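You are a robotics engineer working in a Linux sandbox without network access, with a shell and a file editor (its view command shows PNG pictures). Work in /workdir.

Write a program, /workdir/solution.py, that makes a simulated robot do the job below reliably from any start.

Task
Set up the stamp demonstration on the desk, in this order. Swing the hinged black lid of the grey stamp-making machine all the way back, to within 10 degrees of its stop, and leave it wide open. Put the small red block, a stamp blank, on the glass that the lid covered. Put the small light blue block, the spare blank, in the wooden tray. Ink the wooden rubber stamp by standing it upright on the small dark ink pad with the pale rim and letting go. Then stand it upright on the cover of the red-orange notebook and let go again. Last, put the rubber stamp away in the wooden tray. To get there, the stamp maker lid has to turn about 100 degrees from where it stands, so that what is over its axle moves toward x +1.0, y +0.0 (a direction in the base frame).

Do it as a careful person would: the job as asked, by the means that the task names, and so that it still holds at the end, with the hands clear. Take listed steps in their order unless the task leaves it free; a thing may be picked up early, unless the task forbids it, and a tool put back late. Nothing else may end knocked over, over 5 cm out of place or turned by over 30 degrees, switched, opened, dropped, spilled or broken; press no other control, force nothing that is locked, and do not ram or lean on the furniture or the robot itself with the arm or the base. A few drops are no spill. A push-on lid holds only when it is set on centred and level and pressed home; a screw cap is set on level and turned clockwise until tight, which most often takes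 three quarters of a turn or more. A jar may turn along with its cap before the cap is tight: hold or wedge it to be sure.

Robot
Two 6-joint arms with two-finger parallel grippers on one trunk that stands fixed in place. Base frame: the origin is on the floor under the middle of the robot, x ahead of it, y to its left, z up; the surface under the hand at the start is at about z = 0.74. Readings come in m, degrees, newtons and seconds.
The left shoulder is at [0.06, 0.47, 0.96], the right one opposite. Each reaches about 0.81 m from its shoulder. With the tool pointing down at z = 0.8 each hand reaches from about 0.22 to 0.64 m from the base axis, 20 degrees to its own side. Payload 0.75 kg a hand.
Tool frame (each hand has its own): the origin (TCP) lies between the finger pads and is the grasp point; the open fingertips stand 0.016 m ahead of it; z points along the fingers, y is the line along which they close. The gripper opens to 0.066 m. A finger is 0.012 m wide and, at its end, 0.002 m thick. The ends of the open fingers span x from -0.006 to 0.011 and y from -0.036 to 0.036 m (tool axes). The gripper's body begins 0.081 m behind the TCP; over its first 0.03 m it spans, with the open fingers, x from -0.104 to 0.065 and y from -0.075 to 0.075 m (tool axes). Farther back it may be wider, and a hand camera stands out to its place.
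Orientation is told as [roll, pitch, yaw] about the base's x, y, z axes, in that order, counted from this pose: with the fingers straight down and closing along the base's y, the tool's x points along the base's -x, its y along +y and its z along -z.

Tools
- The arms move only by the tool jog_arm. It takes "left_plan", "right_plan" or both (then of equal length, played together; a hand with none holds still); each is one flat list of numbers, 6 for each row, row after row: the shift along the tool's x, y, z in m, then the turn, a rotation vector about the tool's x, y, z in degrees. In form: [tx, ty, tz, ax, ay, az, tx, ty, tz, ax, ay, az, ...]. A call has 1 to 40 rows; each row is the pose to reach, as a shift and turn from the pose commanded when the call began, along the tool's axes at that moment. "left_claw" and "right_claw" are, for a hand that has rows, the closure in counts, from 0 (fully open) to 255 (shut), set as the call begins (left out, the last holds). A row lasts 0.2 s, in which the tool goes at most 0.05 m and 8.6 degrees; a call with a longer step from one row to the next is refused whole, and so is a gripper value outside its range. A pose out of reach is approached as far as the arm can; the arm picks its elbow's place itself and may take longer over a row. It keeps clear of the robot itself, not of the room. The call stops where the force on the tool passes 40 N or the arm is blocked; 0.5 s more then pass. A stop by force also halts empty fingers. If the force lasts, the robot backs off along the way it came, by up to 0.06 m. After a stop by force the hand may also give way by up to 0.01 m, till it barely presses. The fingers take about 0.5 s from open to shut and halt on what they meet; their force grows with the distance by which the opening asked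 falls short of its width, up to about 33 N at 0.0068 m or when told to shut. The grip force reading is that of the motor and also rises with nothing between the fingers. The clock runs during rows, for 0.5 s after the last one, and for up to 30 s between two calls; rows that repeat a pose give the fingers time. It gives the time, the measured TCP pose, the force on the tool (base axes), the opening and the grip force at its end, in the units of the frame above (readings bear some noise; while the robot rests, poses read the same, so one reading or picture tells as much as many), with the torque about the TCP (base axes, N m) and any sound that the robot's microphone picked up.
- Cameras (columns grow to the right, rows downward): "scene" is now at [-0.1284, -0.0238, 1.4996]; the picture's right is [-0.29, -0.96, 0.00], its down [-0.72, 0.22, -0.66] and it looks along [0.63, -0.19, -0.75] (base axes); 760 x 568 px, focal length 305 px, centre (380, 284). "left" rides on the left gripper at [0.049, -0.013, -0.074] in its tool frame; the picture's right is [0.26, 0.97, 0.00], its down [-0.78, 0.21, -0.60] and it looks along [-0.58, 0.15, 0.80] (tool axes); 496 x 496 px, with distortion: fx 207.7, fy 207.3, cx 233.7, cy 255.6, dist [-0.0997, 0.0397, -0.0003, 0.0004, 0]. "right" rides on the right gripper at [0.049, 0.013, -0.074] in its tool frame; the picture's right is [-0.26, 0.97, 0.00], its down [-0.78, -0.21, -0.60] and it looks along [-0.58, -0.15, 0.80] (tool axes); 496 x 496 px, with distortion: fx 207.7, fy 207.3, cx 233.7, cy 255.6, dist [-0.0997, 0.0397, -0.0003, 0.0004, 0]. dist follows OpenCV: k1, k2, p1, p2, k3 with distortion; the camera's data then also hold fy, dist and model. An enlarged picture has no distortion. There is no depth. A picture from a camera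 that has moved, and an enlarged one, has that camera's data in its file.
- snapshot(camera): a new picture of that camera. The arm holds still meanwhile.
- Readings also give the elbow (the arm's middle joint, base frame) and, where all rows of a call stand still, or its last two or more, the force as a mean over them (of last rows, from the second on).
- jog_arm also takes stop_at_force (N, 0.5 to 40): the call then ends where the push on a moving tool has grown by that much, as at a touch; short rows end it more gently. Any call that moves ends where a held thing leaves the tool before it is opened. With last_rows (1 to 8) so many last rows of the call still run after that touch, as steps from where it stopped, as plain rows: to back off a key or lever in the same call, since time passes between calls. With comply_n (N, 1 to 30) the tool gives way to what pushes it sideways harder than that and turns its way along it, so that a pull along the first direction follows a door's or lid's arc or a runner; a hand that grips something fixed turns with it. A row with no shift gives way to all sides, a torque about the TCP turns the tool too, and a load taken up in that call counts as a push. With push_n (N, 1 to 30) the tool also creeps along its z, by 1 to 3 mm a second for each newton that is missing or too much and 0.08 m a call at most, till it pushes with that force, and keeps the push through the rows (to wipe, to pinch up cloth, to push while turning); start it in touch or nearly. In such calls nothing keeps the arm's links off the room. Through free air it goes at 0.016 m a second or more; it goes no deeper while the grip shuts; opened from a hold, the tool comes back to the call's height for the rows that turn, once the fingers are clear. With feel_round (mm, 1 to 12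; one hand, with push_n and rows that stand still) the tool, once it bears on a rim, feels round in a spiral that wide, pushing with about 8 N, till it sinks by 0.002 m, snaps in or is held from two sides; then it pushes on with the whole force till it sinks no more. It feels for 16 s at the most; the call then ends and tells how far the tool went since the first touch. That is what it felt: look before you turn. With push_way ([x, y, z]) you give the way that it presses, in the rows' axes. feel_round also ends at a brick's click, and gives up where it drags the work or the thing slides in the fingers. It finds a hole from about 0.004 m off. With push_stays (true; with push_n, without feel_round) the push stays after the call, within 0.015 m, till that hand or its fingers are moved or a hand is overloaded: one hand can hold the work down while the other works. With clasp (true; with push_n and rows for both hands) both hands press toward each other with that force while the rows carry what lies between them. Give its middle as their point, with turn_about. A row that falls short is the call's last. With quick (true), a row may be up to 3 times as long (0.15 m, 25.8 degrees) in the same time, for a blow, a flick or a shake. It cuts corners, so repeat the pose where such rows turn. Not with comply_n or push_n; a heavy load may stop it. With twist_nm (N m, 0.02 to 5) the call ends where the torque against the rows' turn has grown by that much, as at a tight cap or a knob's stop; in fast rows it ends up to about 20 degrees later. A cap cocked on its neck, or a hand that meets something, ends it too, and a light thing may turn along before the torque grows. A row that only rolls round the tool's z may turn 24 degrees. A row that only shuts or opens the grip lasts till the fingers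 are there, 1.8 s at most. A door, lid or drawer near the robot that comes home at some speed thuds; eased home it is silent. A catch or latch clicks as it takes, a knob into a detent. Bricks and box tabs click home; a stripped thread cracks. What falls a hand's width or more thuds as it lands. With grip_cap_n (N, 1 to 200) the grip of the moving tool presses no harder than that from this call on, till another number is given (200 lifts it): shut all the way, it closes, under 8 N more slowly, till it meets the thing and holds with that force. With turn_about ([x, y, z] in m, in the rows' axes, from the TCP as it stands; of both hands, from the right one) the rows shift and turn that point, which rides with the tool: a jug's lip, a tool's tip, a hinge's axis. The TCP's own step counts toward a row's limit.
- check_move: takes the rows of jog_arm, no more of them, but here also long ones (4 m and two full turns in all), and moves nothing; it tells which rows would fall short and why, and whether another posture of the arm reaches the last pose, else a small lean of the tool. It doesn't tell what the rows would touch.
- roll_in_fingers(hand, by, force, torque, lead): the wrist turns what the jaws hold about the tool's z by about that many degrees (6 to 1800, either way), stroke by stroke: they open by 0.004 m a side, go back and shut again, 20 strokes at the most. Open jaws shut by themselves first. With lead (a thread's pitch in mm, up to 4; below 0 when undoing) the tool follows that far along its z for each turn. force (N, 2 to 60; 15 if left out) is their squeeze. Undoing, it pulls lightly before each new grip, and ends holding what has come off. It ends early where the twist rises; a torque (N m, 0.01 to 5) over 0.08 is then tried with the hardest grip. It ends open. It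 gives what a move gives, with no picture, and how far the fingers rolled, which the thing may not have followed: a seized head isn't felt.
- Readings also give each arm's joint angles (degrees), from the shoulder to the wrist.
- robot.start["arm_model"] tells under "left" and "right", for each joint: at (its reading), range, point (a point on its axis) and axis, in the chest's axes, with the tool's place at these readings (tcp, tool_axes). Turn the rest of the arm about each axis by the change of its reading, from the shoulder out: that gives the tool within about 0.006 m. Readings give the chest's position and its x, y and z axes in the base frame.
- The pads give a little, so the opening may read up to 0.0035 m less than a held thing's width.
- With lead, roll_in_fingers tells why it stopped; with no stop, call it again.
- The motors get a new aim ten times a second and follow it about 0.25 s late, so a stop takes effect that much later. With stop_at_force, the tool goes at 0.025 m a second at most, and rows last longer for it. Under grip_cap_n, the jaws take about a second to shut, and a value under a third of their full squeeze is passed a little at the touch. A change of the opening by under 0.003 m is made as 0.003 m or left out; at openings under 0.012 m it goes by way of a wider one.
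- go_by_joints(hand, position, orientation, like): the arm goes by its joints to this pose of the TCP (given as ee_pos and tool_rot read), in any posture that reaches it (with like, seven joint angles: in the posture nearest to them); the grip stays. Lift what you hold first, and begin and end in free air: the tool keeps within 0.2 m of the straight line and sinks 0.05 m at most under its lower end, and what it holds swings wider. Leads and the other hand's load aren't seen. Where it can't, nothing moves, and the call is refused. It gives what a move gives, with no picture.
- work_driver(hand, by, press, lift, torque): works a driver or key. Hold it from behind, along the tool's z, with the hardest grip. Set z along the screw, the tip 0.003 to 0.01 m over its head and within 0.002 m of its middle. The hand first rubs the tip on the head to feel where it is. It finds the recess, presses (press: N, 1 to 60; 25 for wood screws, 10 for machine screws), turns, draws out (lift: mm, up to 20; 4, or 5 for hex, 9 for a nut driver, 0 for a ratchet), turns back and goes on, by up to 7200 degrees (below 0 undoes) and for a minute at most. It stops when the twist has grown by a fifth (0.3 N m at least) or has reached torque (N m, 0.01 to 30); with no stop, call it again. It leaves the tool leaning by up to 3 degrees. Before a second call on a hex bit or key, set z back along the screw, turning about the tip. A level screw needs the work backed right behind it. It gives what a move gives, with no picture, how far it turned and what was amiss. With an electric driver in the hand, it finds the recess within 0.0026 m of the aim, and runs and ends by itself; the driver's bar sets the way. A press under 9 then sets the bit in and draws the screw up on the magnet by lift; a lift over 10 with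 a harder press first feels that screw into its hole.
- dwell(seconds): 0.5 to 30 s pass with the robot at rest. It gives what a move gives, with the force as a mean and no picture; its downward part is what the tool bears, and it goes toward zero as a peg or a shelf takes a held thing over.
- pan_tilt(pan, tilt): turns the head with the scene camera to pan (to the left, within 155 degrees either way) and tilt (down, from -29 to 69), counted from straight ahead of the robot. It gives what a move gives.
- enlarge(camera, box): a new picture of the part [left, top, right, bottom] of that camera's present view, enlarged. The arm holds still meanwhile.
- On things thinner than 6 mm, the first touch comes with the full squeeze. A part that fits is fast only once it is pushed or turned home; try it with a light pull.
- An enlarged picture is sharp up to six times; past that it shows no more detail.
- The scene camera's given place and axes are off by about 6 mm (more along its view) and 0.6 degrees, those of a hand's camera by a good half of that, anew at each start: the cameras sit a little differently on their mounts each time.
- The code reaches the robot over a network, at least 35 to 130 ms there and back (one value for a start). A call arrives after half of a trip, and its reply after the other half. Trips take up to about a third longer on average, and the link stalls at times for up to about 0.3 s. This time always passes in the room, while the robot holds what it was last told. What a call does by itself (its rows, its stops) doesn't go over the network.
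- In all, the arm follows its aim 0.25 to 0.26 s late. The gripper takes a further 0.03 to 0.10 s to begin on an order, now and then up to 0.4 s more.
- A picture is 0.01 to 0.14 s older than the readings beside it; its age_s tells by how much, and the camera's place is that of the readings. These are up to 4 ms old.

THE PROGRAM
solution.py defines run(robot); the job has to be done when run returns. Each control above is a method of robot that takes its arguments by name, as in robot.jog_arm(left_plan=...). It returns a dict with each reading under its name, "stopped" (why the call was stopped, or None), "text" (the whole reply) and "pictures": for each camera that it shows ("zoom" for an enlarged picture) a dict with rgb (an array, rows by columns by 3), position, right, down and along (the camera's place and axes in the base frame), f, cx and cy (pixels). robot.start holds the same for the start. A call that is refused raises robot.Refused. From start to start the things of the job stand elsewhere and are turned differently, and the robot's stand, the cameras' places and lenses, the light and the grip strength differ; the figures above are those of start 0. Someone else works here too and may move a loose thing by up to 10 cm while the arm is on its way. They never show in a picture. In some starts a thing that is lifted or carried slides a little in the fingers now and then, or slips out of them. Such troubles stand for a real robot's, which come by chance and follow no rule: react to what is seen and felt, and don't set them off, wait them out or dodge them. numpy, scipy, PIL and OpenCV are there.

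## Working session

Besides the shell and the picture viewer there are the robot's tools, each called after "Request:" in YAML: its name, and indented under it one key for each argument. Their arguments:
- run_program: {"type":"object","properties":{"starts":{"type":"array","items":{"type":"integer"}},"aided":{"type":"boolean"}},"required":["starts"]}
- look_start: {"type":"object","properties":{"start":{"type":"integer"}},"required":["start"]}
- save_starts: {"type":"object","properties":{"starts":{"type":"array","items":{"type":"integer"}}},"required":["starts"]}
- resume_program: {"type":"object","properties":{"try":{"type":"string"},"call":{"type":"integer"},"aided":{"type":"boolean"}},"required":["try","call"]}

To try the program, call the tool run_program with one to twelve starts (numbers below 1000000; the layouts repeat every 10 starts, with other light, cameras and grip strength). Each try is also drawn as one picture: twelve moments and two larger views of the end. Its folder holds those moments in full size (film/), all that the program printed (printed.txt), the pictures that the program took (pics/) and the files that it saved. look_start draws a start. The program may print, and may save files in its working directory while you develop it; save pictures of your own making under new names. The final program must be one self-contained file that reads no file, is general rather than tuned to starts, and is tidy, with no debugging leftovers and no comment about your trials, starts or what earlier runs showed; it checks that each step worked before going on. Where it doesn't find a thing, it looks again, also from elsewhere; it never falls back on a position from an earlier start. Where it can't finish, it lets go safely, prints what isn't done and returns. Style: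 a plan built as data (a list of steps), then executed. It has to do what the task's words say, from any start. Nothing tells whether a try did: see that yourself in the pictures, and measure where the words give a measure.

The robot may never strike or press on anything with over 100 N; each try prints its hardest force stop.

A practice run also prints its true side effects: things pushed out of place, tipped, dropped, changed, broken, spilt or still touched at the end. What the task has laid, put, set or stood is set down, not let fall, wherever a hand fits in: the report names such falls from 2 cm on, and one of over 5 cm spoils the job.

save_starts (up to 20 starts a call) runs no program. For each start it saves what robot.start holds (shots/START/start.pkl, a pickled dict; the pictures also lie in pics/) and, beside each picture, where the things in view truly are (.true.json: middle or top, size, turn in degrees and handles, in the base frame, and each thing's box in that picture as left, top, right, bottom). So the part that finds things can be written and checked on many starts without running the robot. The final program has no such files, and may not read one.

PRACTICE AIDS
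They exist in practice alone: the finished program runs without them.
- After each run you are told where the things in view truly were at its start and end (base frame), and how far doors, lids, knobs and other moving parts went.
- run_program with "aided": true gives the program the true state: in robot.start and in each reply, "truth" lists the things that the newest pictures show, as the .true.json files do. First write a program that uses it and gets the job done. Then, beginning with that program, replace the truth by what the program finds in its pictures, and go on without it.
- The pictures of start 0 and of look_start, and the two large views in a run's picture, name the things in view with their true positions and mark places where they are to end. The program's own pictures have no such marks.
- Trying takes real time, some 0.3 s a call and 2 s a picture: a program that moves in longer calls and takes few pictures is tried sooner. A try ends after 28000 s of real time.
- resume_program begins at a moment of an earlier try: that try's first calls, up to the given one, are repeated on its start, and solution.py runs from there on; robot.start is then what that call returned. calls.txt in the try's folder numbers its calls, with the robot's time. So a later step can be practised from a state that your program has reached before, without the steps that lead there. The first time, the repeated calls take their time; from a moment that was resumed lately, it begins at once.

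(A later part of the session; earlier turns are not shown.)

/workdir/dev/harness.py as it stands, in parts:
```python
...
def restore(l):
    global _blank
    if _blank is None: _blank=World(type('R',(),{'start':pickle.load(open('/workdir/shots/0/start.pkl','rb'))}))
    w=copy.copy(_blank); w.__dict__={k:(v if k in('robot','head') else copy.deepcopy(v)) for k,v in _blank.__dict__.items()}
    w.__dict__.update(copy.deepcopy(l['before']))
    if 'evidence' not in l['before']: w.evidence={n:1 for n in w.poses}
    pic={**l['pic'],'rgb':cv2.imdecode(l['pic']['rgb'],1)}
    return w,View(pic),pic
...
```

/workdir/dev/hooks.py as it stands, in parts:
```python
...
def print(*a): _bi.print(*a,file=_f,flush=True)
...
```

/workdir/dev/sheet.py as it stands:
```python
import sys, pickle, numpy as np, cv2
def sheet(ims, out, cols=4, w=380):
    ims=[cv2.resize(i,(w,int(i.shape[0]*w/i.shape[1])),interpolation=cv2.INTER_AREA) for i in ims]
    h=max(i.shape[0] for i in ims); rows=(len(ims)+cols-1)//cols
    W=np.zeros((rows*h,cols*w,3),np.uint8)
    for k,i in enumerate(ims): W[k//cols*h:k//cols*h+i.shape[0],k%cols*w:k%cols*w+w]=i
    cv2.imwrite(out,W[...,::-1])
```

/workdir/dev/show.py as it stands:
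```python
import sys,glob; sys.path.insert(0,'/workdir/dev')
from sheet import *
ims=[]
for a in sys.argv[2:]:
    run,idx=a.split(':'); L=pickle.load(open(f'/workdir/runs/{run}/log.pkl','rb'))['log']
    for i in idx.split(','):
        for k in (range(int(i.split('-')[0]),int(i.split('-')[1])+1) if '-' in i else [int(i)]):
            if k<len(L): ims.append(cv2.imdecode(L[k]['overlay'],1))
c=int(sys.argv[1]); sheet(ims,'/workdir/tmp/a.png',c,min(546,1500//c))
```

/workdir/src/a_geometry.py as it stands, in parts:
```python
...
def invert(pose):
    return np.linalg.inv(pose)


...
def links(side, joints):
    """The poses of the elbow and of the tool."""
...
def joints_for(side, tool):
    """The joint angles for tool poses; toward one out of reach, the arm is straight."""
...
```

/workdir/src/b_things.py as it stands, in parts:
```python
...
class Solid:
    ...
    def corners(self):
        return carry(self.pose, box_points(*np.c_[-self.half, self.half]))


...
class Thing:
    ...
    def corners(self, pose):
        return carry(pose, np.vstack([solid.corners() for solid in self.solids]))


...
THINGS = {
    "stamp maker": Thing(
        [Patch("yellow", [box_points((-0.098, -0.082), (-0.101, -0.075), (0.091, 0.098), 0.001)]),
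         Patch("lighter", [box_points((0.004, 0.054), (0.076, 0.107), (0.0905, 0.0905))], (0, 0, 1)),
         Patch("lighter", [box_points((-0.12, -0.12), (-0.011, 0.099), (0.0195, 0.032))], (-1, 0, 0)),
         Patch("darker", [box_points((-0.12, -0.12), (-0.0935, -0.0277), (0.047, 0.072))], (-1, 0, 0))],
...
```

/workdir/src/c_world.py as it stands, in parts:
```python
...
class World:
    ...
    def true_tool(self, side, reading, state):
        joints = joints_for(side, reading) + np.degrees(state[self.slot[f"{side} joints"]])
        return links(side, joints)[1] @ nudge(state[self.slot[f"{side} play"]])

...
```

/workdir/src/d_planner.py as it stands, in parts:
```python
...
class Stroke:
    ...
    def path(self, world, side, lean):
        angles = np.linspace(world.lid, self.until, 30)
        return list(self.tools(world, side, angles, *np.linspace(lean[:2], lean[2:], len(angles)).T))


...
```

```bash
cd /workdir; awk '/^DROP rubber/{f=1} f' runs/014_start424/log.txt | cut -c1-200 | head -90
```

```text
DROP rubber stamp [ 0.36 -0.14  0.87]
      SOUND heard thud
      l t=329.9 n=1 p=[ 0.362 -0.121  0.926] lag=[ -0.3   0.9 -28.4] 2.4 gap=0.0 q=[-59.  38.  76. -45.  19.  48.] 
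put the rubber stamp in the tray: the rubber stamp slipped out of the fingers
  [104] scene ('tray',) 0.5s tray:0.98/0.4/0 red :1.00/0.2/0 ink :0.94/0.6/0/c0.85 rubb*:-
         tray: true [0.567, 0.144, 0.752] yaw 7.0 tilt 0 foot 0.74 err [-3.1 -1.7 -0.1] 1 tilt~0
         ink pad: true [0.342, -0.049, 0.747] yaw -136.0 tilt 0 foot 0.74 err [-1.  -3.2 -3.8] -0 tilt~1
         red blank: true [0.582, -0.126, 0.849] yaw -180.0 tilt 90 foot 0.832 err [ -2.7 -10.3   0.1] -0 tilt~91
  [105] scene ('rubber stamp',) 0.9s note:0.94/0.8/1 stam:0.88/0.6/1 red :0.92/0.4/0 ink :0.89/1.0/0/c0.84 rubb*:0.79/0.9/4
         ink pad: true [0.342, -0.049, 0.747] yaw -136.0 tilt 0 foot 0.74 err [-1.  -3.2 -3.8] -0 tilt~1
         red blank: true [0.582, -0.126, 0.849] yaw -180.0 tilt 90 foot 0.832 err [ -2.8 -10.2   0.3] -0 tilt~91
         rubber stamp: true [0.381, -0.206, 0.759] yaw 180.0 tilt 101 foot 0.73 err [ 4.2 -4.7 -8.9] -0 tilt~103
   way rubber stamp direct inf None [None, None]
   ways 0.672673172294042 left [inf]
put the rubber stamp in the tray: no arm can take the rubber stamp there
  [106] scene ('tray',) 0.5s tray:0.96/0.4/0 red :1.00/0.3/0 ink :0.94/0.6/0/c0.85 rubb*:-
         tray: true [0.567, 0.144, 0.752] yaw 7.0 tilt 0 foot 0.74 err [-3.1 -1.7 -0.1] 1 tilt~0
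         red blank: true [0.582, -0.126, 0.849] yaw -180.0 tilt 90 foot 0.832 err [ -2.9 -10.2   0.2] -0 tilt~90
  [107] scene ('rubber stamp',) 1.2s note:0.99/0.8/0 stam:0.88/0.6/1 red :0.95/0.6/0 rubb:0.79/1.0/0 rubb*:- ink :0.89/1.0/0/c0.83 rubb*:-
         red blank: true [0.582, -0.126, 0.849] yaw -180.0 tilt 90 foot 0.832 err [ -2.9 -10.2   0.3] -0 tilt~90
         rubber stamp: true [0.381, -0.206, 0.759] yaw 180.0 tilt 101 foot 0.73 err [ 4.  -4.6 -8.5] -0 tilt~103
   way rubber stamp direct inf None [None, None]
   ways 0.6750290257140569 left [inf]
put the rubber stamp in the tray: no arm can take the rubber stamp there
  [108] scene ('tray',) 0.5s tray:0.94/0.4/0 red :1.00/0.2/0 ink :0.94/0.6/0/c0.85 rubb*:-
         tray: true [0.567, 0.144, 0.752] yaw 7.0 tilt 0 foot 0.74 err [-3.  -1.7 -0.2] 1 tilt~0
         red blank: true [0.582, -0.126, 0.849] yaw -180.0 tilt 90 foot 0.832 err [ -3.  -10.1   0.3] -0 tilt~90
  [109] scene ('rubber stamp',) 1.4s note:1.00/0.8/0 stam:0.87/0.6/1 red :0.95/0.6/0 rubb:0.79/1.0/0 rubb*:- ink :0.88/1.0/0/c0.83 rubb*:-
         red blank: true [0.582, -0.126, 0.849] yaw -180.0 tilt 90 foot 0.832 err [ -3.  -10.2   0.4] -0 tilt~90
         rubber stamp: true [0.381, -0.206, 0.759] yaw 180.0 tilt 101 foot 0.73 err [ 3.8 -4.5 -8.4] -0 tilt~103
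   way rubber stamp direct inf None [None, None]
   ways 0.6734776936666651 left [inf]
put the rubber stamp in the tray: no arm can take the rubber stamp there
  [110] scene ('tray',) 0.6s tray:0.91/0.4/0 red :1.00/0.2/0 ink :0.94/0.6/0/c0.85 rubb*:-
         tray: true [0.567, 0.144, 0.752] yaw 7.0 tilt 0 foot 0.74 err [-2.9 -1.8 -0.3] 1 tilt~1
         red blank: true [0.582, -0.126, 0.849] yaw -180.0 tilt 90 foot 0.832 err [ -3.  -10.2   0.4] -0 tilt~90
  [111] scene ('rubber stamp',) 0.8s note:1.00/0.8/0 stam:0.88/0.6/1 red :0.96/0.5/0 rubb:0.83/1.0/0 rubb*:- ink :0.88/1.0/0/c0.83
         red blank: true [0.582, -0.126, 0.849] yaw -180.0 tilt 90 foot 0.832 err [ -3.  -10.2   0.4] -0 tilt~90
         rubber stamp: true [0.381, -0.206, 0.759] yaw 180.0 tilt 101 foot 0.73 err [ 3.6 -4.4 -8.1] -0 tilt~103
   way rubber stamp direct inf None [None, None]
   ways 0.6805955026425322 left [inf]
put the rubber stamp in the tray: no arm can take the rubber stamp there
  [112] scene ('tray',) 0.1s tray:0.87/0.4/0 red :1.00/0.2/0 ink :0.94/0.6/0/c0.85
         tray: true [0.567, 0.144, 0.752] yaw 7.0 tilt 0 foot 0.74 err [-3.1 -1.8 -0.3] 1 tilt~0
         red blank: true [0.582, -0.126, 0.849] yaw -180.0 tilt 90 foot 0.832 err [ -3.1 -10.    0.4] -0 tilt~90
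  [113] scene ('rubber stamp',) 0.8s note:1.00/0.8/0 stam:0.88/0.6/1 red :0.96/0.6/0 rubb:0.75/1.0/0 rubb*:- ink :0.88/1.0/0/c0.83
         red blank: true [0.582, -0.126, 0.849] yaw -180.0 tilt 90 foot 0.832 err [ -3.1 -10.2   0.5] -0 tilt~90
         rubber stamp: true [0.381, -0.206, 0.759] yaw 180.0 tilt 101 foot 0.73 err [ 3.6 -4.4 -7.9] -0 tilt~103
   way rubber stamp direct inf None [None, None]
   ways 0.6769250723269977 left [inf]
put the rubber stamp in the tray: no arm can take the rubber stamp there
  [114] scene ('tray',) 0.1s tray:0.95/0.4/0 red :1.00/0.2/0 ink :0.94/0.6/0/c0.85
         tray: true [0.567, 0.144, 0.752] yaw 7.0 tilt 0 foot 0.74 err [-3.  -1.7 -0.3] 1 tilt~0
         red blank: true [0.582, -0.126, 0.849] yaw -180.0 tilt 90 foot 0.832 err [ -3.1 -10.2   0.5] -0 tilt~90
  [115] scene ('rubber stamp',) 1.3s note:1.00/0.8/0 stam:0.89/0.6/1 red :1.00/0.6/0 rubb:0.78/1.0/0 rubb*:- ink :0.88/1.0/0/c0.83
         notebook: true [0.287, -0.186, 0.744] yaw 115.0 tilt 0 foot 0.74 err [-0.3 -3.7 -3.4] 0 tilt~0
         red blank: true [0.582, -0.126, 0.849] yaw -180.0 tilt 90 foot 0.832 err [ -3.  -10.2   0.5] -0 tilt~90
         rubber stamp: true [0.381, -0.206, 0.759] yaw 180.0 tilt 101 foot 0.73 err [ 3.4 -4.4 -7.7] -0 tilt~103
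   way rubber stamp direct inf None [None, None]
   ways 0.6783656236576073 left [inf]
put the rubber stamp in the tray: no arm can take the rubber stamp there
  [116] scene ('tray',) 0.1s tray:0.95/0.4/0 red :0.94/0.2/0 ink :0.93/0.6/0/c0.85
         tray: true [0.567, 0.144, 0.752] yaw 7.0 tilt 0 foot 0.74 err [-3.  -1.7 -0.3] 1 tilt~1
         red blank: true [0.582, -0.126, 0.849] yaw -180.0 tilt 90 foot 0.832 err [ -3.1 -10.    0.5] -1 tilt~90
  [117] scene ('rubber stamp',) 0.8s note:1.00/0.8/0 stam:0.89/0.6/1 red :0.98/0.6/0 rubb:0.75/1.0/0 rubb*:- ink :0.88/1.0/0/c0.83
         notebook: true [0.287, -0.186, 0.744] yaw 115.0 tilt 0 foot 0.74 err [-0.2 -3.7 -3.6] 0 tilt~0
         red blank: true [0.582, -0.126, 0.849] yaw -180.0 tilt 90 foot 0.832 err [ -3.2 -10.    0.5] -1 tilt~90
         rubber stamp: true [0.381, -0.206, 0.759] yaw 180.0 tilt 101 foot 0.73 err [ 3.4 -4.3 -7.6] -0 tilt~103
   way rubber stamp direct inf None [None, np.float64(34.69555038828134)]
   ways 0.679980993819951 left [np.float64(59.29083876327274)]
      l t=351.5 n=33 p=[0.32  0.471 1.101] lag=[ 4.1 -0.1 -2.8] 0.5 gap=0.0 q=[  0. -19. 101.  -0.  97.  -0.] 
      r t=352.5 n=2 p=[ 0.317 -0.469  1.105] lag=[-0.8  0.8 -1. ] 1.0 gap=0.054 q=[ -1. -19. 101.   1.  98.  -0.] 
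      r t=359.1 n=30 p=[ 0.378 -0.247  0.818] lag=[1.7 1.6 5.6] 0.9 gap=0.054 q=[ 16.  20. 130.  79.  40.  40.] 
  [118] right ('rubber stamp',) 0.8s note:0.92/0.6/2 stam:0.86/0.5/3 rubb:0.87/1.0/9 rubb*:- ink :0.47/1.0/4/c0.41
         rubber stamp: true [0.381, -0.206, 0.759] yaw 180.0 tilt 101 foot 0.73 err [-1.  -2.5 -1.3] -0 tilt~103
      r t=361.2 n=3 p=[ 0.376 -0.24   0.802] lag=[0.7 1.7 4.9] 0.6 gap=0.054 q=[ 18.  23. 130.  85.  38.  34.] 
  [119] right ('rubber stamp',) 0.8s note:0.98/0.5/0 stam:0.98/0.4/1 rubb:0.89/1.0/1 rubb*:- ink :0.45/1.0/3/c0.42
         rubber stamp: true [0.381, -0.206, 0.759] yaw 180.0 tilt 101 foot 0.73 err [-1.1 -2.4 -1. ] -0 tilt~103
      r t=363.3 n=3 p=[ 0.378 -0.233  0.781] lag=[-2.   1.8  4.3] 0.6 gap=0.054 q=[ 19.  27. 129.  90.  38.  29.] 
  [120] right ('rubber stamp',) 0.7s note:0.98/0.5/1 stam:0.91/0.4/1 rubb:0.84/1.0/0 rubb*:-
         rubber stamp: true [0.381, -0.206, 0.759] yaw 180.0 tilt 101 foot 0.73 err [-1.2 -2.3 -1.1] -0 tilt~103
      r t=365.2 n=3 p=[ 0.379 -0.23   0.759] lag=[-1.5  0.5  4.2] 0.5 gap=0.054 q=[ 19.  32. 128.  95.  37.  23.] 
  [121] right ('rubber stamp',) 0.7s note:1.00/0.3/1 rubb:0.80/1.0/0 rubb*:-
         rubber stamp: true [0.381, -0.206, 0.759] yaw 180.0 tilt 101 foot 0.73 err [-1.1 -2.5 -1.1] 0 tilt~103
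      r t=367.2 n=2 p=[ 0.38  -0.229  0.759] lag=[-0.9  1.5  4.3] 0.5 gap=0.0264 q=[ 19.  32. 127.  94.  38.  23.] 
  [122] right ('rubber stamp',) 0.1s note:1.00/0.3/1 rubb:0.86/0.8/1
         rubber stamp: true [0.381, -0.205, 0.759] yaw -179.0 tilt 101 foot 0.731 err [-1.8 -2.2 -0.9] 0 tilt~102
      r t=369.3 n=7 p=[ 0.378 -0.238  0.796] lag=[-2.9  2.3 -7.6] 1.3 gap=0.0264 q=[ 18.  24. 129.  85.  38.  34.] 
  [123] right ('rubber stamp',) 0.1s note:0.96/0.4/0 stam:0.95/0.4/1 rubb:0.87/0.8/0 ink :0.46/1.0/2/c0.42
         rubber stamp: true [0.379, -0.214, 0.797] yaw -179.0 tilt 101 foot 0.768 err [-2.4 -1.5 -1.6] 0 tilt~102
```

```bash
cd /workdir; tail -45 runs/014_start421/log.txt | cut -c1-200
```

```text
         blue blank: true [0.494, 0.136, 0.764] yaw -95.0 tilt 0 foot 0.745 err [ 6.  -6.4 -1.9] -1 tilt~1
         tray: true [0.535, 0.135, 0.752] yaw 175.0 tilt 0 foot 0.74 err [ 5.7 -5.7 -1.4] -0 tilt~0
RELEASE rubber h0/1 t12
      l t=330.1 n=4 p=[0.583 0.12  0.8  ] lag=[ 1.   3.  -1.8] 0.8 gap=0.0658 q=[-29.  57.  49. -16.  58.  46.] 
      l t=332.8 n=11 p=[0.578 0.131 0.87 ] lag=[ -4.5   2.4 -29.9] 2.9 gap=0.0658 q=[-29.  51.  48. -15.  67.  44.] 
  [114] left ('rubber stamp',) 0.2s tray:0.80/0.5/3 rubb:0.67/1.0/8 blue:0.92/0.7/1
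         rubber stamp: true [0.562, 0.131, 0.782] yaw 6.0 tilt 0 foot 0.745 err [ 9.1 -5.9 -1.4] 0 tilt~0
         blue blank: true [0.494, 0.136, 0.764] yaw -95.0 tilt 0 foot 0.745 err [ 7.4 -6.4 -2.6] -1 tilt~1
         tray: true [0.535, 0.135, 0.752] yaw 175.0 tilt 0 foot 0.74 err [ 6.9 -6.3 -1.3] -0 tilt~0
  [115] scene ('tray', 'rubber stamp') 0.3s tray:0.99/0.9/0 stam:0.91/0.6/1 red :0.98/1.0/0 rubb:0.51/0.8/1 blue:0.68/1.0/0 rubb*:-
         red blank: true [0.53, -0.081, 0.851] yaw -2.0 tilt 0 foot 0.832 err [ 2.4 -7.4  0.9] -1 tilt~1
         rubber stamp: true [0.562, 0.131, 0.782] yaw 6.0 tilt 0 foot 0.745 err [ 9.  -5.8 -1.4] 0 tilt~0
         blue blank: true [0.494, 0.136, 0.764] yaw -95.0 tilt 0 foot 0.745 err [ 7.4 -6.6 -2.5] -1 tilt~1
         tray: true [0.535, 0.135, 0.752] yaw 175.0 tilt 0 foot 0.74 err [ 6.8 -6.1 -1.4] -0 tilt~0
done: put the rubber stamp in the tray
      l t=338.9 n=25 p=[0.32  0.469 1.104] lag=[ 4.2 -1.6 -0.7] 0.6 gap=0.0658 q=[ -0. -19. 101.  -0.  97.   0.] 
done: empty the hands and take them away
  [116] scene () 0.2s tray:0.97/1.0/0 stam:0.91/0.6/1 red :0.98/1.0/0 rubb:0.68/0.8/1 blue:0.69/1.0/0
         red blank: true [0.53, -0.081, 0.851] yaw -2.0 tilt 0 foot 0.832 err [ 2.4 -7.2  1.1] -1 tilt~1
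         rubber stamp: true [0.562, 0.131, 0.782] yaw 6.0 tilt 0 foot 0.745 err [ 8.5 -6.5 -1.7] -0 tilt~0
         blue blank: true [0.494, 0.136, 0.764] yaw -95.0 tilt 0 foot 0.745 err [ 7.3 -6.5 -2.1] -1 tilt~1
         tray: true [0.535, 0.135, 0.752] yaw 175.0 tilt 0 foot 0.74 err [ 6.7 -5.9 -1.1] -0 tilt~0
lid scores [0.08 0.09 0.13 0.1  0.25 0.24 0.23 0.27 0.45 0.33 0.51] [0.31 0.31 0.32 0.32 0.33 0.33 0.33 0.35 0.36 0.42 0.45 0.43 0.51 0.67 0.7  0.67 0.51 0.51 0.51 0.5  0.48 0.45] best 98.0 0.70290443
done: swing the stamp maker's lid all the way back
  [117] scene ('stamp maker', 'red blank') 0.2s tray:1.00/0.8/0 stam:0.91/1.0/1 red :0.95/1.0/0 rubb:0.64/0.8/1 blue:0.67/1.0/0
         red blank: true [0.53, -0.081, 0.851] yaw -2.0 tilt 0 foot 0.832 err [ 2.3 -7.3  1.2] -1 tilt~1
         rubber stamp: true [0.562, 0.131, 0.782] yaw 6.0 tilt 0 foot 0.745 err [ 8.3 -7.  -1.8] -0 tilt~0
         blue blank: true [0.494, 0.136, 0.764] yaw -95.0 tilt 0 foot 0.745 err [ 7.2 -6.6 -2. ] -1 tilt~1
         tray: true [0.535, 0.135, 0.752] yaw 175.0 tilt 0 foot 0.74 err [ 6.6 -6.  -1. ] -0 tilt~0
done: put the red blank on the glass
  [118] scene ('blue blank', 'tray') 0.4s note:1.00/0.4/0 tray:0.97/1.0/0 stam:0.92/0.6/1 red :0.95/1.0/0 rubb:0.60/0.8/0 blue:0.69/1.0/0 ink :1.00/0.3/0/c0.83
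         notebook: true [0.301, -0.115, 0.744] yaw -31.0 tilt 0 foot 0.74 err [ 4.3 -4.5 -1.7] -1 tilt~1
         red blank: true [0.53, -0.081, 0.851] yaw -2.0 tilt 0 foot 0.832 err [ 2.1 -7.3  1.3] -1 tilt~1
         rubber stamp: true [0.562, 0.131, 0.782] yaw 6.0 tilt 0 foot 0.745 err [ 8.3 -7.1 -1.8] -1 tilt~1
         blue blank: true [0.494, 0.136, 0.764] yaw -95.0 tilt 0 foot 0.745 err [ 7.2 -6.6 -2. ] -1 tilt~1
         tray: true [0.535, 0.135, 0.752] yaw 175.0 tilt 0 foot 0.74 err [ 6.5 -6.  -1. ] -0 tilt~0
         ink pad: true [0.236, 0.228, 0.747] yaw -15.0 tilt 0 foot 0.74 err [ 8.  -2.4 -2.3] -0 tilt~2
done: put the blue blank in the tray
  [119] scene ('tray', 'rubber stamp') 0.2s tray:0.98/1.0/0 stam:0.91/0.7/1 red :0.97/1.0/0 rubb:0.62/0.8/0 blue:0.67/1.0/0
         red blank: true [0.53, -0.081, 0.851] yaw -2.0 tilt 0 foot 0.832 err [ 2.  -7.2  1.4] -1 tilt~1
         rubber stamp: true [0.562, 0.131, 0.782] yaw 6.0 tilt 0 foot 0.745 err [ 8.1 -7.1 -1.8] -1 tilt~1
         blue blank: true [0.494, 0.136, 0.764] yaw -95.0 tilt 0 foot 0.745 err [ 7.2 -6.7 -2. ] -1 tilt~1
         tray: true [0.535, 0.135, 0.752] yaw 175.0 tilt 0 foot 0.74 err [ 6.5 -6.1 -1. ] -0 tilt~0
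done: put the rubber stamp in the tray
done: empty the hands and take them away
```

```bash
cd /workdir; grep -n "" runs/014_start421/log.txt | sed -n '/\[107\]/,/\[114\]/p' | cut -c1-190
```

```text
450:  [107] scene ('rubber stamp', 'tray') 0.2s tray:0.91/0.9/7 stam:0.91/0.6/1 red :0.99/1.0/0 rubb:0.27/0.5/6 blue:0.70/1.0/5
451:         red blank: true [0.53, -0.081, 0.851] yaw -2.0 tilt 0 foot 0.832 err [ 1.6 -6.4  0.6] -1 tilt~1
452:         rubber stamp: true [0.563, 0.154, 0.814] yaw 5.0 tilt 17 foot 0.769 err [ 19.7 -12.9  12.1] 1 tilt~2
453:         blue blank: true [0.493, 0.136, 0.764] yaw -95.0 tilt 0 foot 0.745 err [ 8.1 -4.8 -5.4] -1 tilt~1
454:         tray: true [0.534, 0.136, 0.752] yaw 176.0 tilt 0 foot 0.74 err [ 5.2 -5.8 -0.4] -1 tilt~1
455:      l t=322.9 n=3 p=[0.579 0.12  0.83 ] lag=[2.7 2.5 2. ] 0.6 gap=0.0238 q=[-29.  56.  45. -17.  65.  47.] 
456:  [108] left ('rubber stamp', 'tray') 0.1s tray:0.65/0.3/8 rubb:0.29/0.6/2 blue:0.92/0.6/10
457:         rubber stamp: true [0.566, 0.134, 0.813] yaw 3.0 tilt 14 foot 0.769 err [12.8 -6.6 -5. ] 1 tilt~1
458:         blue blank: true [0.493, 0.136, 0.764] yaw -95.0 tilt 0 foot 0.745 err [ 6.5 -5.9 -2.4] -1 tilt~2
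459:         tray: true [0.534, 0.136, 0.752] yaw 176.0 tilt 0 foot 0.74 err [ 6.8 -6.6 -1.4] -1 tilt~1
460:  [109] scene ('rubber stamp', 'tray') 0.2s tray:0.97/0.9/0 stam:0.91/0.6/1 red :0.97/1.0/0 rubb:0.59/0.6/3 blue:0.69/1.0/1
461:         red blank: true [0.53, -0.081, 0.851] yaw -2.0 tilt 0 foot 0.832 err [ 2.1 -7.   0.7] -1 tilt~1
462:         rubber stamp: true [0.566, 0.134, 0.812] yaw 3.0 tilt 14 foot 0.769 err [11.6 -5.2 -5.7] -1 tilt~2
463:         blue blank: true [0.493, 0.136, 0.764] yaw -95.0 tilt 0 foot 0.745 err [ 6.7 -6.  -2.4] -1 tilt~2
464:         tray: true [0.534, 0.136, 0.752] yaw 176.0 tilt 0 foot 0.74 err [ 6.7 -6.5 -1.5] -1 tilt~0
465:      l t=324.5 n=3 p=[0.581 0.124 0.81 ] lag=[ -3.    5.5 -24. ] 2.5 gap=0.0238 q=[-29.  56.  50. -17.  60.  46.] 
466:  [110] left ('rubber stamp', 'tray') 0.1s rubb:0.37/0.7/8 blue:0.98/0.5/1 tray*:-
467:         rubber stamp: true [0.567, 0.132, 0.795] yaw 7.0 tilt 13 foot 0.752 err [11.5 -5.5 -7. ] -2 tilt~1
468:         blue blank: true [0.493, 0.136, 0.764] yaw -95.0 tilt 0 foot 0.745 err [ 6.6 -6.  -2.2] -1 tilt~1
469:         tray: true [0.534, 0.136, 0.752] yaw 176.0 tilt 0 foot 0.74 err [ 6.7 -6.5 -1.5] -1 tilt~0
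470:  [111] scene ('rubber stamp', 'tray') 0.2s tray:0.96/0.8/0 stam:0.91/0.6/1 red :0.98/1.0/0 rubb:0.56/0.5/0 blue:0.68/1.0/0
471:         red blank: true [0.53, -0.081, 0.851] yaw -2.0 tilt 0 foot 0.832 err [ 2.  -7.   0.8] -1 tilt~1
472:         rubber stamp: true [0.567, 0.132, 0.795] yaw 7.0 tilt 13 foot 0.752 err [11.8 -5.1 -6.3] -2 tilt~0
473:         blue blank: true [0.493, 0.136, 0.764] yaw -95.0 tilt 0 foot 0.745 err [ 6.8 -6.1 -2.1] -1 tilt~1
474:         tray: true [0.534, 0.136, 0.752] yaw 176.0 tilt 0 foot 0.74 err [ 6.7 -6.5 -1.4] -1 tilt~0
475:      l t=326.2 n=4 p=[0.584 0.122 0.808] lag=[ 0.5  4.3 -4. ] 0.7 gap=0.0238 q=[-29.  57.  49. -17.  59.  46.] 
476:      l t=327.2 n=2 p=[0.583 0.122 0.804] lag=[-0.4  4.3 -3.4] 1.1 gap=0.0238 q=[-29.  57.  49. -16.  59.  45.] 
477:      down 4.2 left 2.3
478:      l t=328.1 n=2 p=[0.584 0.121 0.803] lag=[1.2 3.3 0.8] 0.7 gap=0.0238 q=[-29.  57.  49. -17.  59.  46.] 
479:      down 0.7 left 1.5
480:  [112] left ('rubber stamp',) 0.1s rubb:0.32/0.7/4 blue:0.96/0.3/2
481:         rubber stamp: true [0.57, 0.131, 0.788] yaw 6.0 tilt 12 foot 0.745 err [11.3 -5.9 -6.5] -1 tilt~1
482:         blue blank: true [0.494, 0.136, 0.764] yaw -95.0 tilt 0 foot 0.745 err [ 6.  -6.2 -1.9] -1 tilt~1
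483:  [113] scene ('rubber stamp',) 0.2s tray:0.98/0.8/0 stam:0.91/0.6/1 red :0.99/1.0/0 rubb:0.39/0.5/0 blue:0.68/1.0/0
484:         red blank: true [0.53, -0.081, 0.851] yaw -2.0 tilt 0 foot 0.832 err [ 1.8 -7.1  0.8] -1 tilt~1
485:         rubber stamp: true [0.57, 0.131, 0.788] yaw 6.0 tilt 12 foot 0.744 err [11.3 -6.  -6.5] -1 tilt~1
486:         blue blank: true [0.494, 0.136, 0.764] yaw -95.0 tilt 0 foot 0.745 err [ 6.  -6.4 -1.9] -1 tilt~1
487:         tray: true [0.535, 0.135, 0.752] yaw 175.0 tilt 0 foot 0.74 err [ 5.7 -5.7 -1.4] -0 tilt~0
488:RELEASE rubber h0/1 t12
489:      l t=330.1 n=4 p=[0.583 0.12  0.8  ] lag=[ 1.   3.  -1.8] 0.8 gap=0.0658 q=[-29.  57.  49. -16.  58.  46.] 
490:      l t=332.8 n=11 p=[0.578 0.131 0.87 ] lag=[ -4.5   2.4 -29.9] 2.9 gap=0.0658 q=[-29.  51.  48. -15.  67.  44.] 
491:  [114] left ('rubber stamp',) 0.2s tray:0.80/0.5/3 rubb:0.67/1.0/8 blue:0.92/0.7/1
```

```bash
cd /workdir; python3 dev/show.py 3 014_start421:108-113
```

```text
(no output)
```

View /workdir/tmp/a.png

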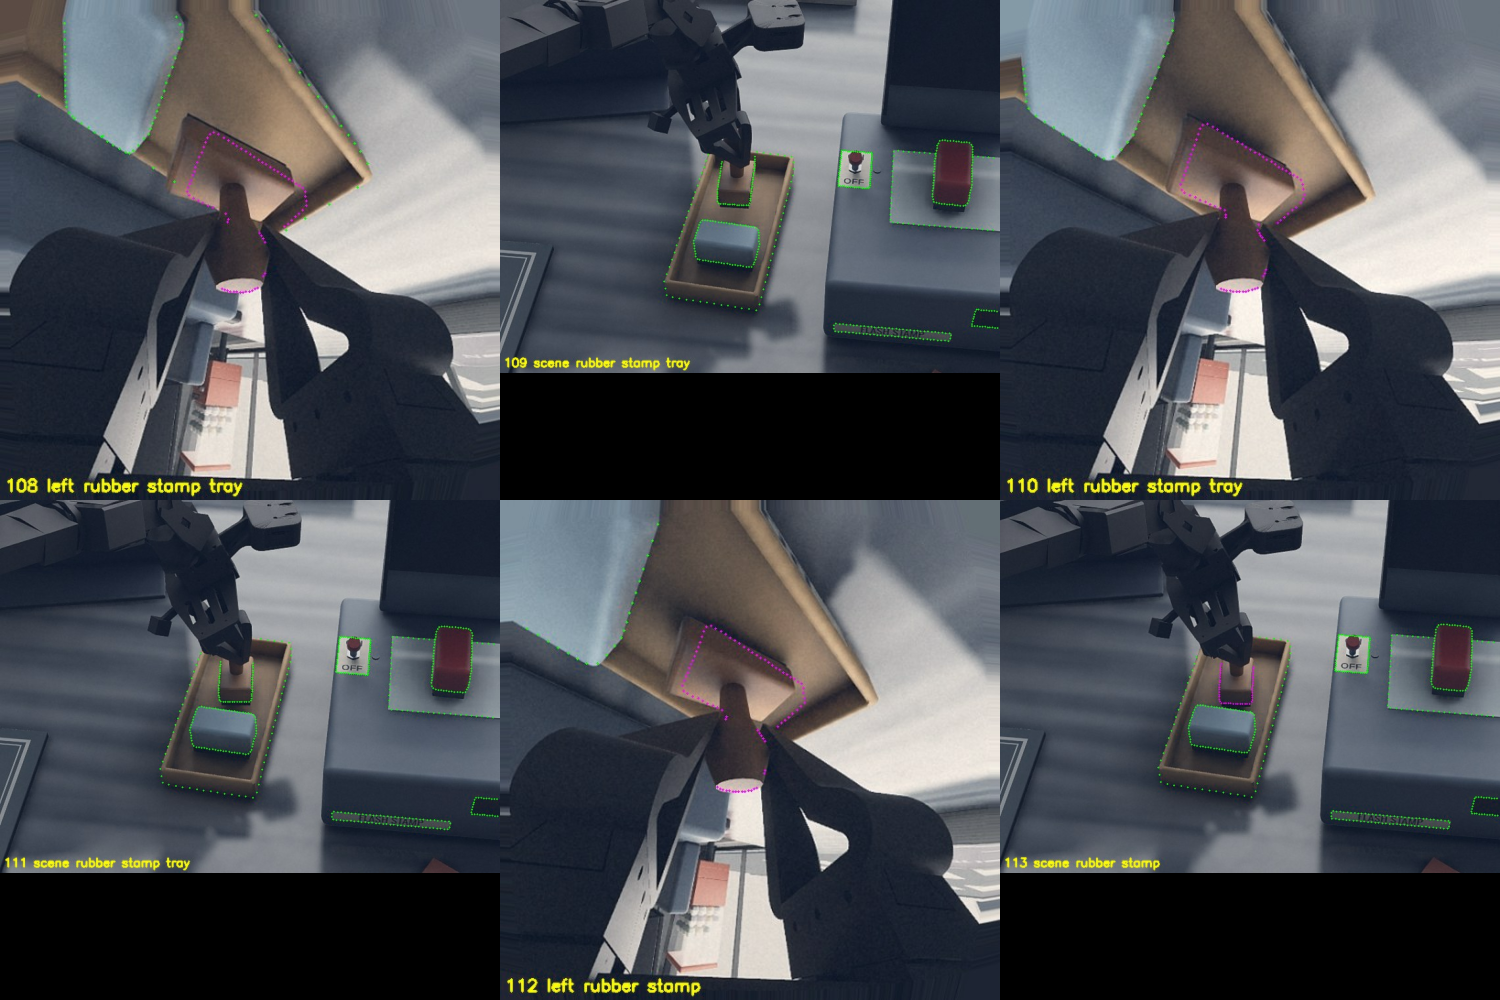

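```bash
cd /workdir; grep -n "" runs/014_start421/log.txt | sed -n '420,450p' | grep -v "red blank: true\|blue blank: true" | cut -c1-190; python3 dev/show.py 3 014_start421:102-107
```

```text
420:         rubber stamp: true [0.299, -0.093, 0.785] yaw 58.0 tilt 0 foot 0.748 err [ 2.4 -3.9 -0.8] -1 tilt~0
421:         tray: true [0.537, 0.138, 0.752] yaw 176.0 tilt 0 foot 0.74 err [ 3.8 -5.4  0.2] -0 tilt~1
422:      l t=306.3 n=3 p=[ 0.296 -0.097  0.85 ] lag=[ 0.7  0.5 -0.1] 0.8 gap=0.0656 q=[-73.  53.  47.  18.  68. -60.] 
423:  [101] left ('rubber stamp',) 0.1s note:0.98/0.9/0 tray:0.86/0.4/0 stam:0.93/0.7/0 rubb:0.85/1.0/0 blue:0.87/0.3/5
424:         rubber stamp: true [0.299, -0.093, 0.785] yaw 58.0 tilt 0 foot 0.748 err [ 2.2 -4.  -0.6] -1 tilt~0
426:         tray: true [0.537, 0.138, 0.752] yaw 176.0 tilt 0 foot 0.74 err [ 3.7 -5.   0.5] -1 tilt~1
427:      l t=307.6 n=3 p=[ 0.299 -0.096  0.826] lag=[ 0.7  0.9 -1.1] 0.9 gap=0.0656 q=[-72.  55.  49.  18.  66. -61.] 
428:  [102] left ('rubber stamp',) 0.1s note:0.99/0.9/0 tray:0.80/0.3/0 stam:0.96/0.7/1 rubb:0.86/1.0/0
429:         rubber stamp: true [0.299, -0.093, 0.785] yaw 58.0 tilt 0 foot 0.748 err [ 2.  -4.1 -0.5] -1 tilt~0
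430:         tray: true [0.537, 0.138, 0.752] yaw 176.0 tilt 0 foot 0.74 err [ 3.9 -5.1  0.4] -1 tilt~1
431:      l t=309.0 n=3 p=[ 0.301 -0.095  0.802] lag=[ 0.   4.2 -6.2] 1.5 gap=0.0656 q=[-72.  57.  49.  18.  64. -61.] 
432:  [103] left ('rubber stamp',) 0.1s note:0.99/0.7/1 stam:0.89/0.7/2 rubb:0.74/1.0/0
433:         rubber stamp: true [0.299, -0.093, 0.785] yaw 58.0 tilt 0 foot 0.748 err [ 1.7 -4.2 -0.4] -1 tilt~0
434:      l t=310.3 n=3 p=[ 0.302 -0.099  0.806] lag=[  1.    5.8 -16.7] 2.2 gap=0.0656 q=[-72.  57.  48.  18.  64. -61.] 
435:      l t=311.7 n=2 p=[ 0.302 -0.1    0.806] lag=[  1.2   4.6 -16.4] 1.8 gap=0.0249 q=[-72.  57.  48.  18.  63. -61.] 
436:  [104] left ('rubber stamp',) 0.2s note:0.99/0.8/1 tray:0.77/0.3/3 rubb:0.65/0.7/3 blue:0.29/0.5/0 blue*:-
437:         notebook: true [0.301, -0.115, 0.744] yaw -31.0 tilt 0 foot 0.74 err [ 3.  -4.3 -1.3] -0 tilt~0
438:         rubber stamp: true [0.298, -0.096, 0.785] yaw 58.0 tilt 1 foot 0.748 err [ 1.1 -2.9  0.2] -0 tilt~0
439:         tray: true [0.537, 0.138, 0.752] yaw 176.0 tilt 0 foot 0.74 err [ 4.5 -5.6  0.4] -0 tilt~1
440:      l t=313.6 n=6 p=[ 0.295 -0.094  0.836] lag=[  1.7   8.3 -33.6] 3.4 gap=0.0249 q=[-73.  54.  48.  18.  67. -60.] 
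441:  [105] left ('rubber stamp',) 0.1s note:0.99/0.8/0 tray:0.70/0.5/1 rubb:0.86/0.7/2 blue:0.46/0.6/0
442:         notebook: true [0.301, -0.115, 0.744] yaw -31.0 tilt 0 foot 0.74 err [ 3.1 -4.3 -1.3] -1 tilt~0
443:         rubber stamp: true [0.291, -0.09, 0.815] yaw 58.0 tilt 2 foot 0.777 err [ 1.9 -4.   0.3] -0 tilt~3
444:         tray: true [0.537, 0.138, 0.752] yaw 176.0 tilt 0 foot 0.74 err [ 4.4 -5.4  0.3] -0 tilt~1
445:   way rubber stamp direct 0.8045355999448125 left [0]
446:      l t=321.1 n=31 p=[0.585 0.14  0.847] lag=[2.9 4.6 5.5] 0.5 gap=0.024 q=[-27.  54.  46. -17.  68.  46.] 
447:  [106] left ('rubber stamp', 'tray') 0.4s tray:0.58/0.4/46 stam:0.00/0.2/0 rubb:0.37/0.7/2 blue:0.08/0.9/18 tray*:- blue*:-
448:         rubber stamp: true [0.556, 0.16, 0.809] yaw 6.0 tilt 18 foot 0.763 err [ 26.7 -18.9  17.1] 0 tilt~2
449:         tray: true [0.535, 0.136, 0.752] yaw 175.0 tilt 0 foot 0.74 err [ 6.4 -3.4  0.3] 1 tilt~1
450:  [107] scene ('rubber stamp', 'tray') 0.2s tray:0.91/0.9/7 stam:0.91/0.6/1 red :0.99/1.0/0 rubb:0.27/0.5/6 blue:0.70/1.0/5
```

View /workdir/tmp/a.png

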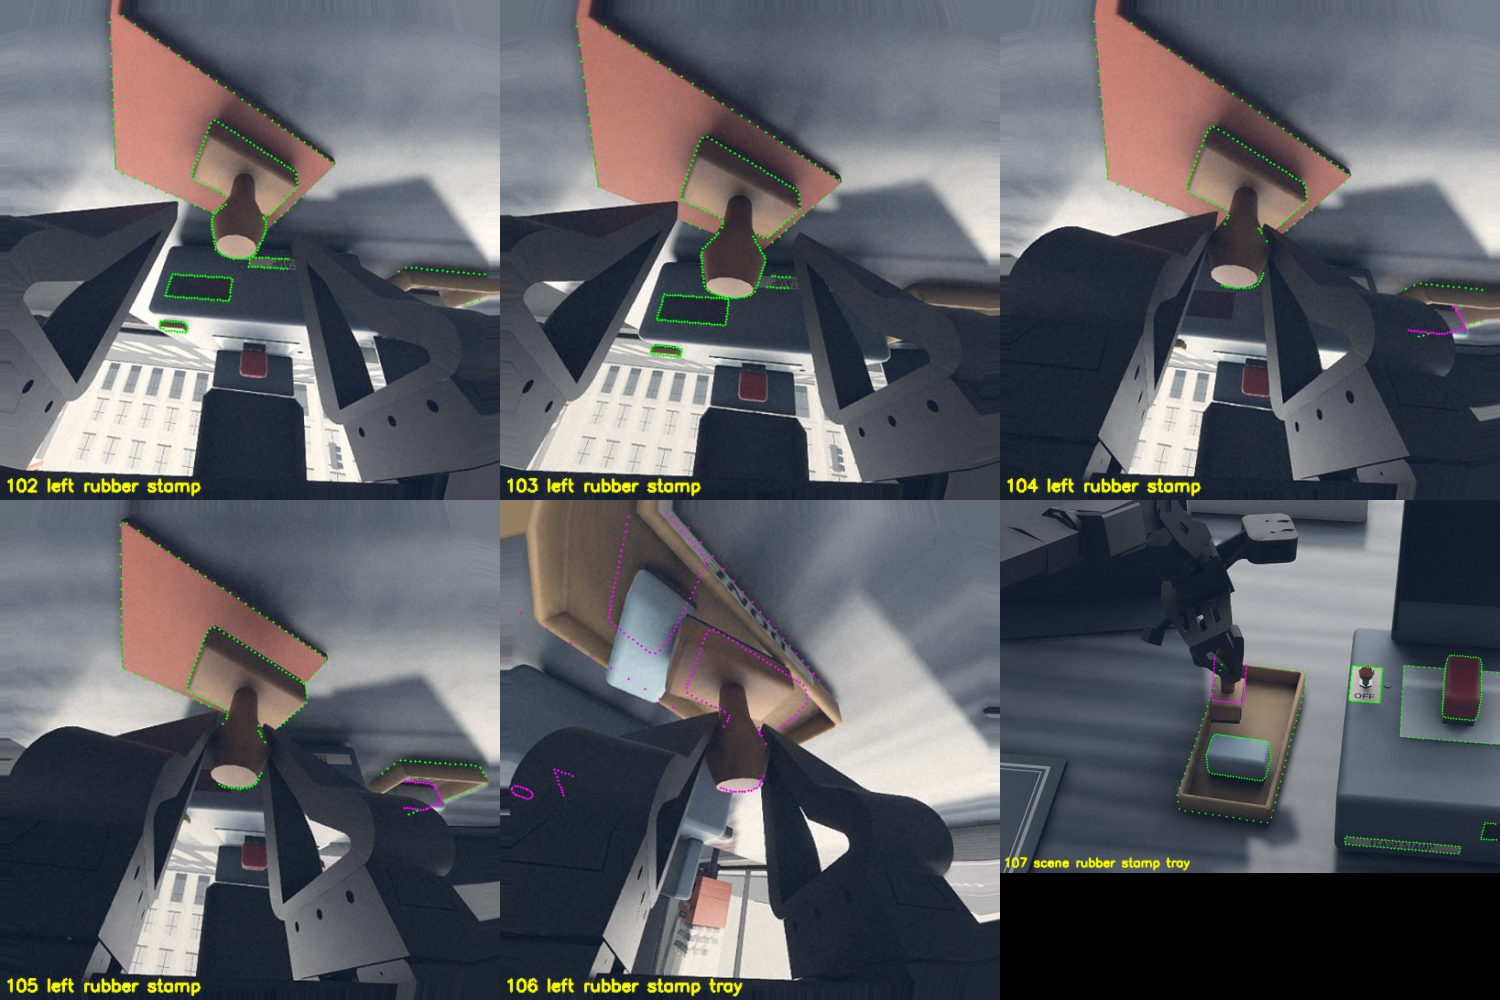

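```bash
cd /workdir; cat dev/harness.py; cat > tmp/p.py <<'EOF'
import sys; sys.path.insert(0,'/workdir/dev')
from harness import *
D=pickle.load(open('runs/014_start421/log.pkl','rb'))
w,v,pic=restore(D['log'][105])
print(np.round(np.degrees(w.state[w.slot['left joints']]),1), np.round(w.state[w.slot['left play']],3))
w2,v,pic=restore(D['log'][108])
print(np.round(np.degrees(w2.state[w.slot['left joints']]),1), np.round(w2.state[w.slot['left play']],3))
for m in D['moves']:
    if abs(m['t']-321.1)<0.1:
        for q in list(m['rows'])+[m['q']]:
            T=w.true_tool('left',links('left',q)[1],w.state)@w.poses['rubber stamp']
            print(np.round(q,1),np.round(T[:3,3],3),round(THINGS['rubber stamp'].corners(T)[:,2].min(),3))
EOF
python3 tmp/p.py
```

```text
import pickle, json, sys, time, copy; sys.path.insert(0,'/workdir/dev')
exec(''.join(l for f in ('a_geometry.py','b_things.py','c_vision.py','c_world.py','d_planner.py','e_motion.py','f_steps.py') for l in open('/workdir/src/'+f) if 'self.note(' in l or not l.rstrip().endswith('# DEV')))
np.set_printoptions(linewidth=220,suppress=True)
NOTES=[]
World.note=lambda s,c,v,n,e,f:NOTES.append((n,e,f))
N={'finished work tray':'tray','rubber stamp':'rubber stamp','ink pad':'ink pad','pocket notebook':'notebook'}
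def looks(run): return pickle.load(open(f'/workdir/runs/{run}/log.pkl','rb'))['log']
_blank=None
def restore(l):
    global _blank
    if _blank is None: _blank=World(type('R',(),{'start':pickle.load(open('/workdir/shots/0/start.pkl','rb'))}))
    w=copy.copy(_blank); w.__dict__={k:(v if k in('robot','head') else copy.deepcopy(v)) for k,v in _blank.__dict__.items()}
    w.__dict__.update(copy.deepcopy(l['before']))
    if 'evidence' not in l['before']: w.evidence={n:1 for n in w.poses}
    pic={**l['pic'],'rgb':cv2.imdecode(l['pic']['rgb'],1)}
    return w,View(pic),pic
def true_of(l,name):
    return [t for t in l['truth'] or [] if N.get(t['name'])==name or ('blank' in name and 'blank' in t['name'])]
[-0.2 -0.4  0.5 -2.7 -3.5 -1. ] [ 0.002  0.001 -0.001 -0.003 -0.002 -0.005]
[-0.2 -0.4  0.5 -2.7 -3.5 -1. ] [ 0.  0. -0.  0. -0. -0.]
[-72.5  51.6  44.4  19.6  73.5 -58.3] [ 0.292 -0.104  0.825] 0.824
[-72.5  51.4  42.3  19.6  75.8 -58.3] [ 0.293 -0.104  0.838] 0.837
[-72.5  51.1  40.3  19.6  78.2 -58.3] [ 0.294 -0.103  0.852] 0.85
[-72.5  50.9  38.2  19.7  80.5 -58.3] [ 0.294 -0.102  0.865] 0.864
[-72.5  50.7  36.1  19.7  82.8 -58.3] [ 0.294 -0.101  0.878] 0.877
[-72.5  50.4  34.   19.7  85.1 -58.3] [ 0.294 -0.099  0.892] 0.89
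[-70.1  50.7  31.4  18.2  88.4 -53.3] [ 0.311 -0.085  0.901] 0.9
[-68.   51.2  30.8  16.6  89.4 -48.4] [ 0.324 -0.073  0.897] 0.896
[-65.9  51.6  30.3  15.   90.4 -43.4] [ 0.337 -0.061  0.894] 0.892
[-63.8  52.   29.8  13.4  91.4 -38.5] [ 0.349 -0.05   0.891] 0.888
[-60.7  52.7  29.   11.   92.9 -31.1] [ 0.367 -0.032  0.887] 0.884
[-57.6  53.2  28.2   8.7  94.4 -23.8] [ 0.384 -0.013  0.885] 0.882
[-54.5  53.3  27.4   6.3  95.9 -16.4] [0.401 0.005 0.887] 0.883
[-51.4  53.5  26.7   3.9  97.3  -9.1] [0.417 0.023 0.889] 0.884
[-48.3  53.6  25.9   1.5  98.8  -1.7] [0.433 0.041 0.892] 0.885
[-45.2  53.7  25.2  -0.9 100.2   5.6] [0.448 0.059 0.895] 0.888
[-42.1  53.7  24.5  -3.3 101.6  12.9] [0.462 0.078 0.899] 0.89
[-39.   53.6  23.9  -5.7 102.9  20.2] [0.476 0.097 0.904] 0.895
[-35.9  53.4  23.3  -8.1 104.3  27.6] [0.49  0.116 0.91 ] 0.901
[-32.8  53.   22.8 -10.5 105.6  34.9] [0.502 0.135 0.918] 0.909
[-29.7  52.4  22.3 -12.9 106.8  42.2] [0.514 0.154 0.927] 0.919
[-27.6  52.3  24.2 -14.5 104.8  47.2] [0.527 0.163 0.92 ] 0.913
[-27.6  52.8  25.7 -14.5 102.3  47.2] [0.532 0.16  0.907] 0.901
[-27.6  53.3  27.3 -14.4  99.9  47.2] [0.536 0.157 0.894] 0.888
[-27.6  54.   30.3 -14.4  95.   47.3] [0.544 0.152 0.872] 0.866
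[-27.6  54.2  33.3 -14.4  90.2  47.3] [0.552 0.148 0.854] 0.849
[-27.6  54.5  36.2 -14.3  85.4  47.3] [0.56  0.144 0.836] 0.832
[-27.6  54.8  39.2 -14.3  80.6  47.3] [0.566 0.142 0.818] 0.815
[-27.6  55.1  42.1 -14.3  75.8  47.3] [0.573 0.14  0.801] 0.798
[-27.6  55.3  45.  -14.2  71.   47.3] [0.578 0.139 0.783] 0.782
[-27.6  55.3  45.  -14.2  71.   47.3] [0.578 0.139 0.783] 0.782
[-27.2  55.   44.5 -13.9  71.8  47.1] [0.581 0.144 0.789] 0.787
```

```bash
cd /workdir; cat > tmp/p.py <<'EOF'
import sys; sys.path.insert(0,'/workdir/dev')
from harness import *
D=pickle.load(open('runs/014_start421/log.pkl','rb'))
for i in (105,106,107,108):
    w,v,pic=restore(D['log'][i])
    print(i,{k:v for k,v in w.readings.items() if k.startswith('left') or k=='time'},pic.get('age_s'))
    if 'dist' in pic: print('   cam',np.round(joints_for('left',v.read_pose@invert(w.mounts['left'])),1))
EOF
python3 tmp/p.py; tail -42 runs/014_start421/calls.txt | cut -c1-150
```

```text
105 {'time': 313.6, 'left_ee_pos': [0.3049, -0.0821, 0.8354], 'left_tool_rot': [5.4, -20.0, -20.3], 'left_ft_force': [3.3, -4.9, -8.2], 'left_torque': [-0.28, -0.15, -0.14], 'left_finger_gap': 0.0249, 'left_gripper_force': 33.2, 'left_joint angles': [72.3, 54.9, 0.0, 46.9, -20.2, 71.1, 58.3], 'left_elbow': [0.1451, 0.2039, 1.084], "left joints allow a turn about the tool's z of": [230.0, -110.0]} 0.022
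   cam [-72.2  54.7  47.2  20.2  70.9 -58.3]
106 {'time': 321.1, 'left_ee_pos': [0.5795, 0.1522, 0.841], 'left_tool_rot': [-3.4, -15.7, -70.4], 'left_ft_force': [-18.4, 12.2, 5.7], 'left_torque': [0.05, 0.49, -0.06], 'left_finger_gap': 0.024, 'left_gripper_force': 32.8, 'left_joint angles': [27.2, 55.3, 0.0, 44.2, 13.9, 71.9, -47.1], 'left_elbow': [0.3101, 0.3421, 1.0819], "left joints allow a turn about the tool's z of": [120.0, -220.0]} 0.051
   cam [-27.2  55.4  44.  -13.9  72.   47.1]
107 {'time': 321.1, 'left_ee_pos': [0.5795, 0.1522, 0.841], 'left_tool_rot': [-3.4, -15.7, -70.4], 'left_ft_force': [-18.4, 12.2, 5.7], 'left_torque': [0.05, 0.49, -0.06], 'left_finger_gap': 0.024, 'left_gripper_force': 32.8, 'left_joint angles': [27.2, 55.3, 0.0, 44.2, 13.9, 71.9, -47.1], 'left_elbow': [0.3101, 0.3421, 1.0819], "left joints allow a turn about the tool's z of": [120.0, -220.0]} 0.049
108 {'time': 322.9, 'left_ee_pos': [0.5736, 0.1336, 0.8242], 'left_tool_rot': [-2.7, -16.6, -72.5], 'left_ft_force': [5.6, -2.5, 4.4], 'left_torque': [0.28, 0.26, -0.09], 'left_finger_gap': 0.0238, 'left_gripper_force': 32.6, 'left_joint angles': [28.9, 56.7, 0.0, 44.7, 14.3, 68.9, -48.0], 'left_elbow': [0.308, 0.333, 1.075], "left joints allow a turn about the tool's z of": [120.0, -220.0]} 0.045
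   cam [-28.9  56.8  44.4 -14.4  69.   48. ]
213 296.4 s jog_arm
214 296.4 s snapshot
215 296.6 s enlarge
216 296.8 s enlarge
217 296.9 s enlarge
218 298.4 s jog_arm
219 304.9 s jog_arm
220 305.0 s snapshot
221 306.3 s jog_arm
222 306.3 s snapshot
223 307.6 s jog_arm
224 307.7 s snapshot
225 309.0 s jog_arm
226 309.0 s snapshot
227 310.3 s jog_arm
228 311.7 s jog_arm
229 311.7 s snapshot
230 313.6 s jog_arm
231 313.7 s snapshot
232 321.1 s jog_arm
233 321.1 s snapshot
234 321.6 s enlarge
235 322.9 s jog_arm
236 323.0 s snapshot
237 323.1 s enlarge
238 324.5 s jog_arm
239 324.5 s snapshot
240 324.7 s enlarge
241 326.2 s jog_arm
242 327.2 s jog_arm
243 328.1 s jog_arm
244 328.1 s snapshot
245 328.3 s enlarge
246 330.1 s jog_arm
247 332.8 s jog_arm
248 332.8 s snapshot
249 333.0 s enlarge
250 338.9 s jog_arm
251 339.0 s enlarge
252 339.4 s enlarge
253 339.7 s enlarge
254 340.0 s enlarge
```

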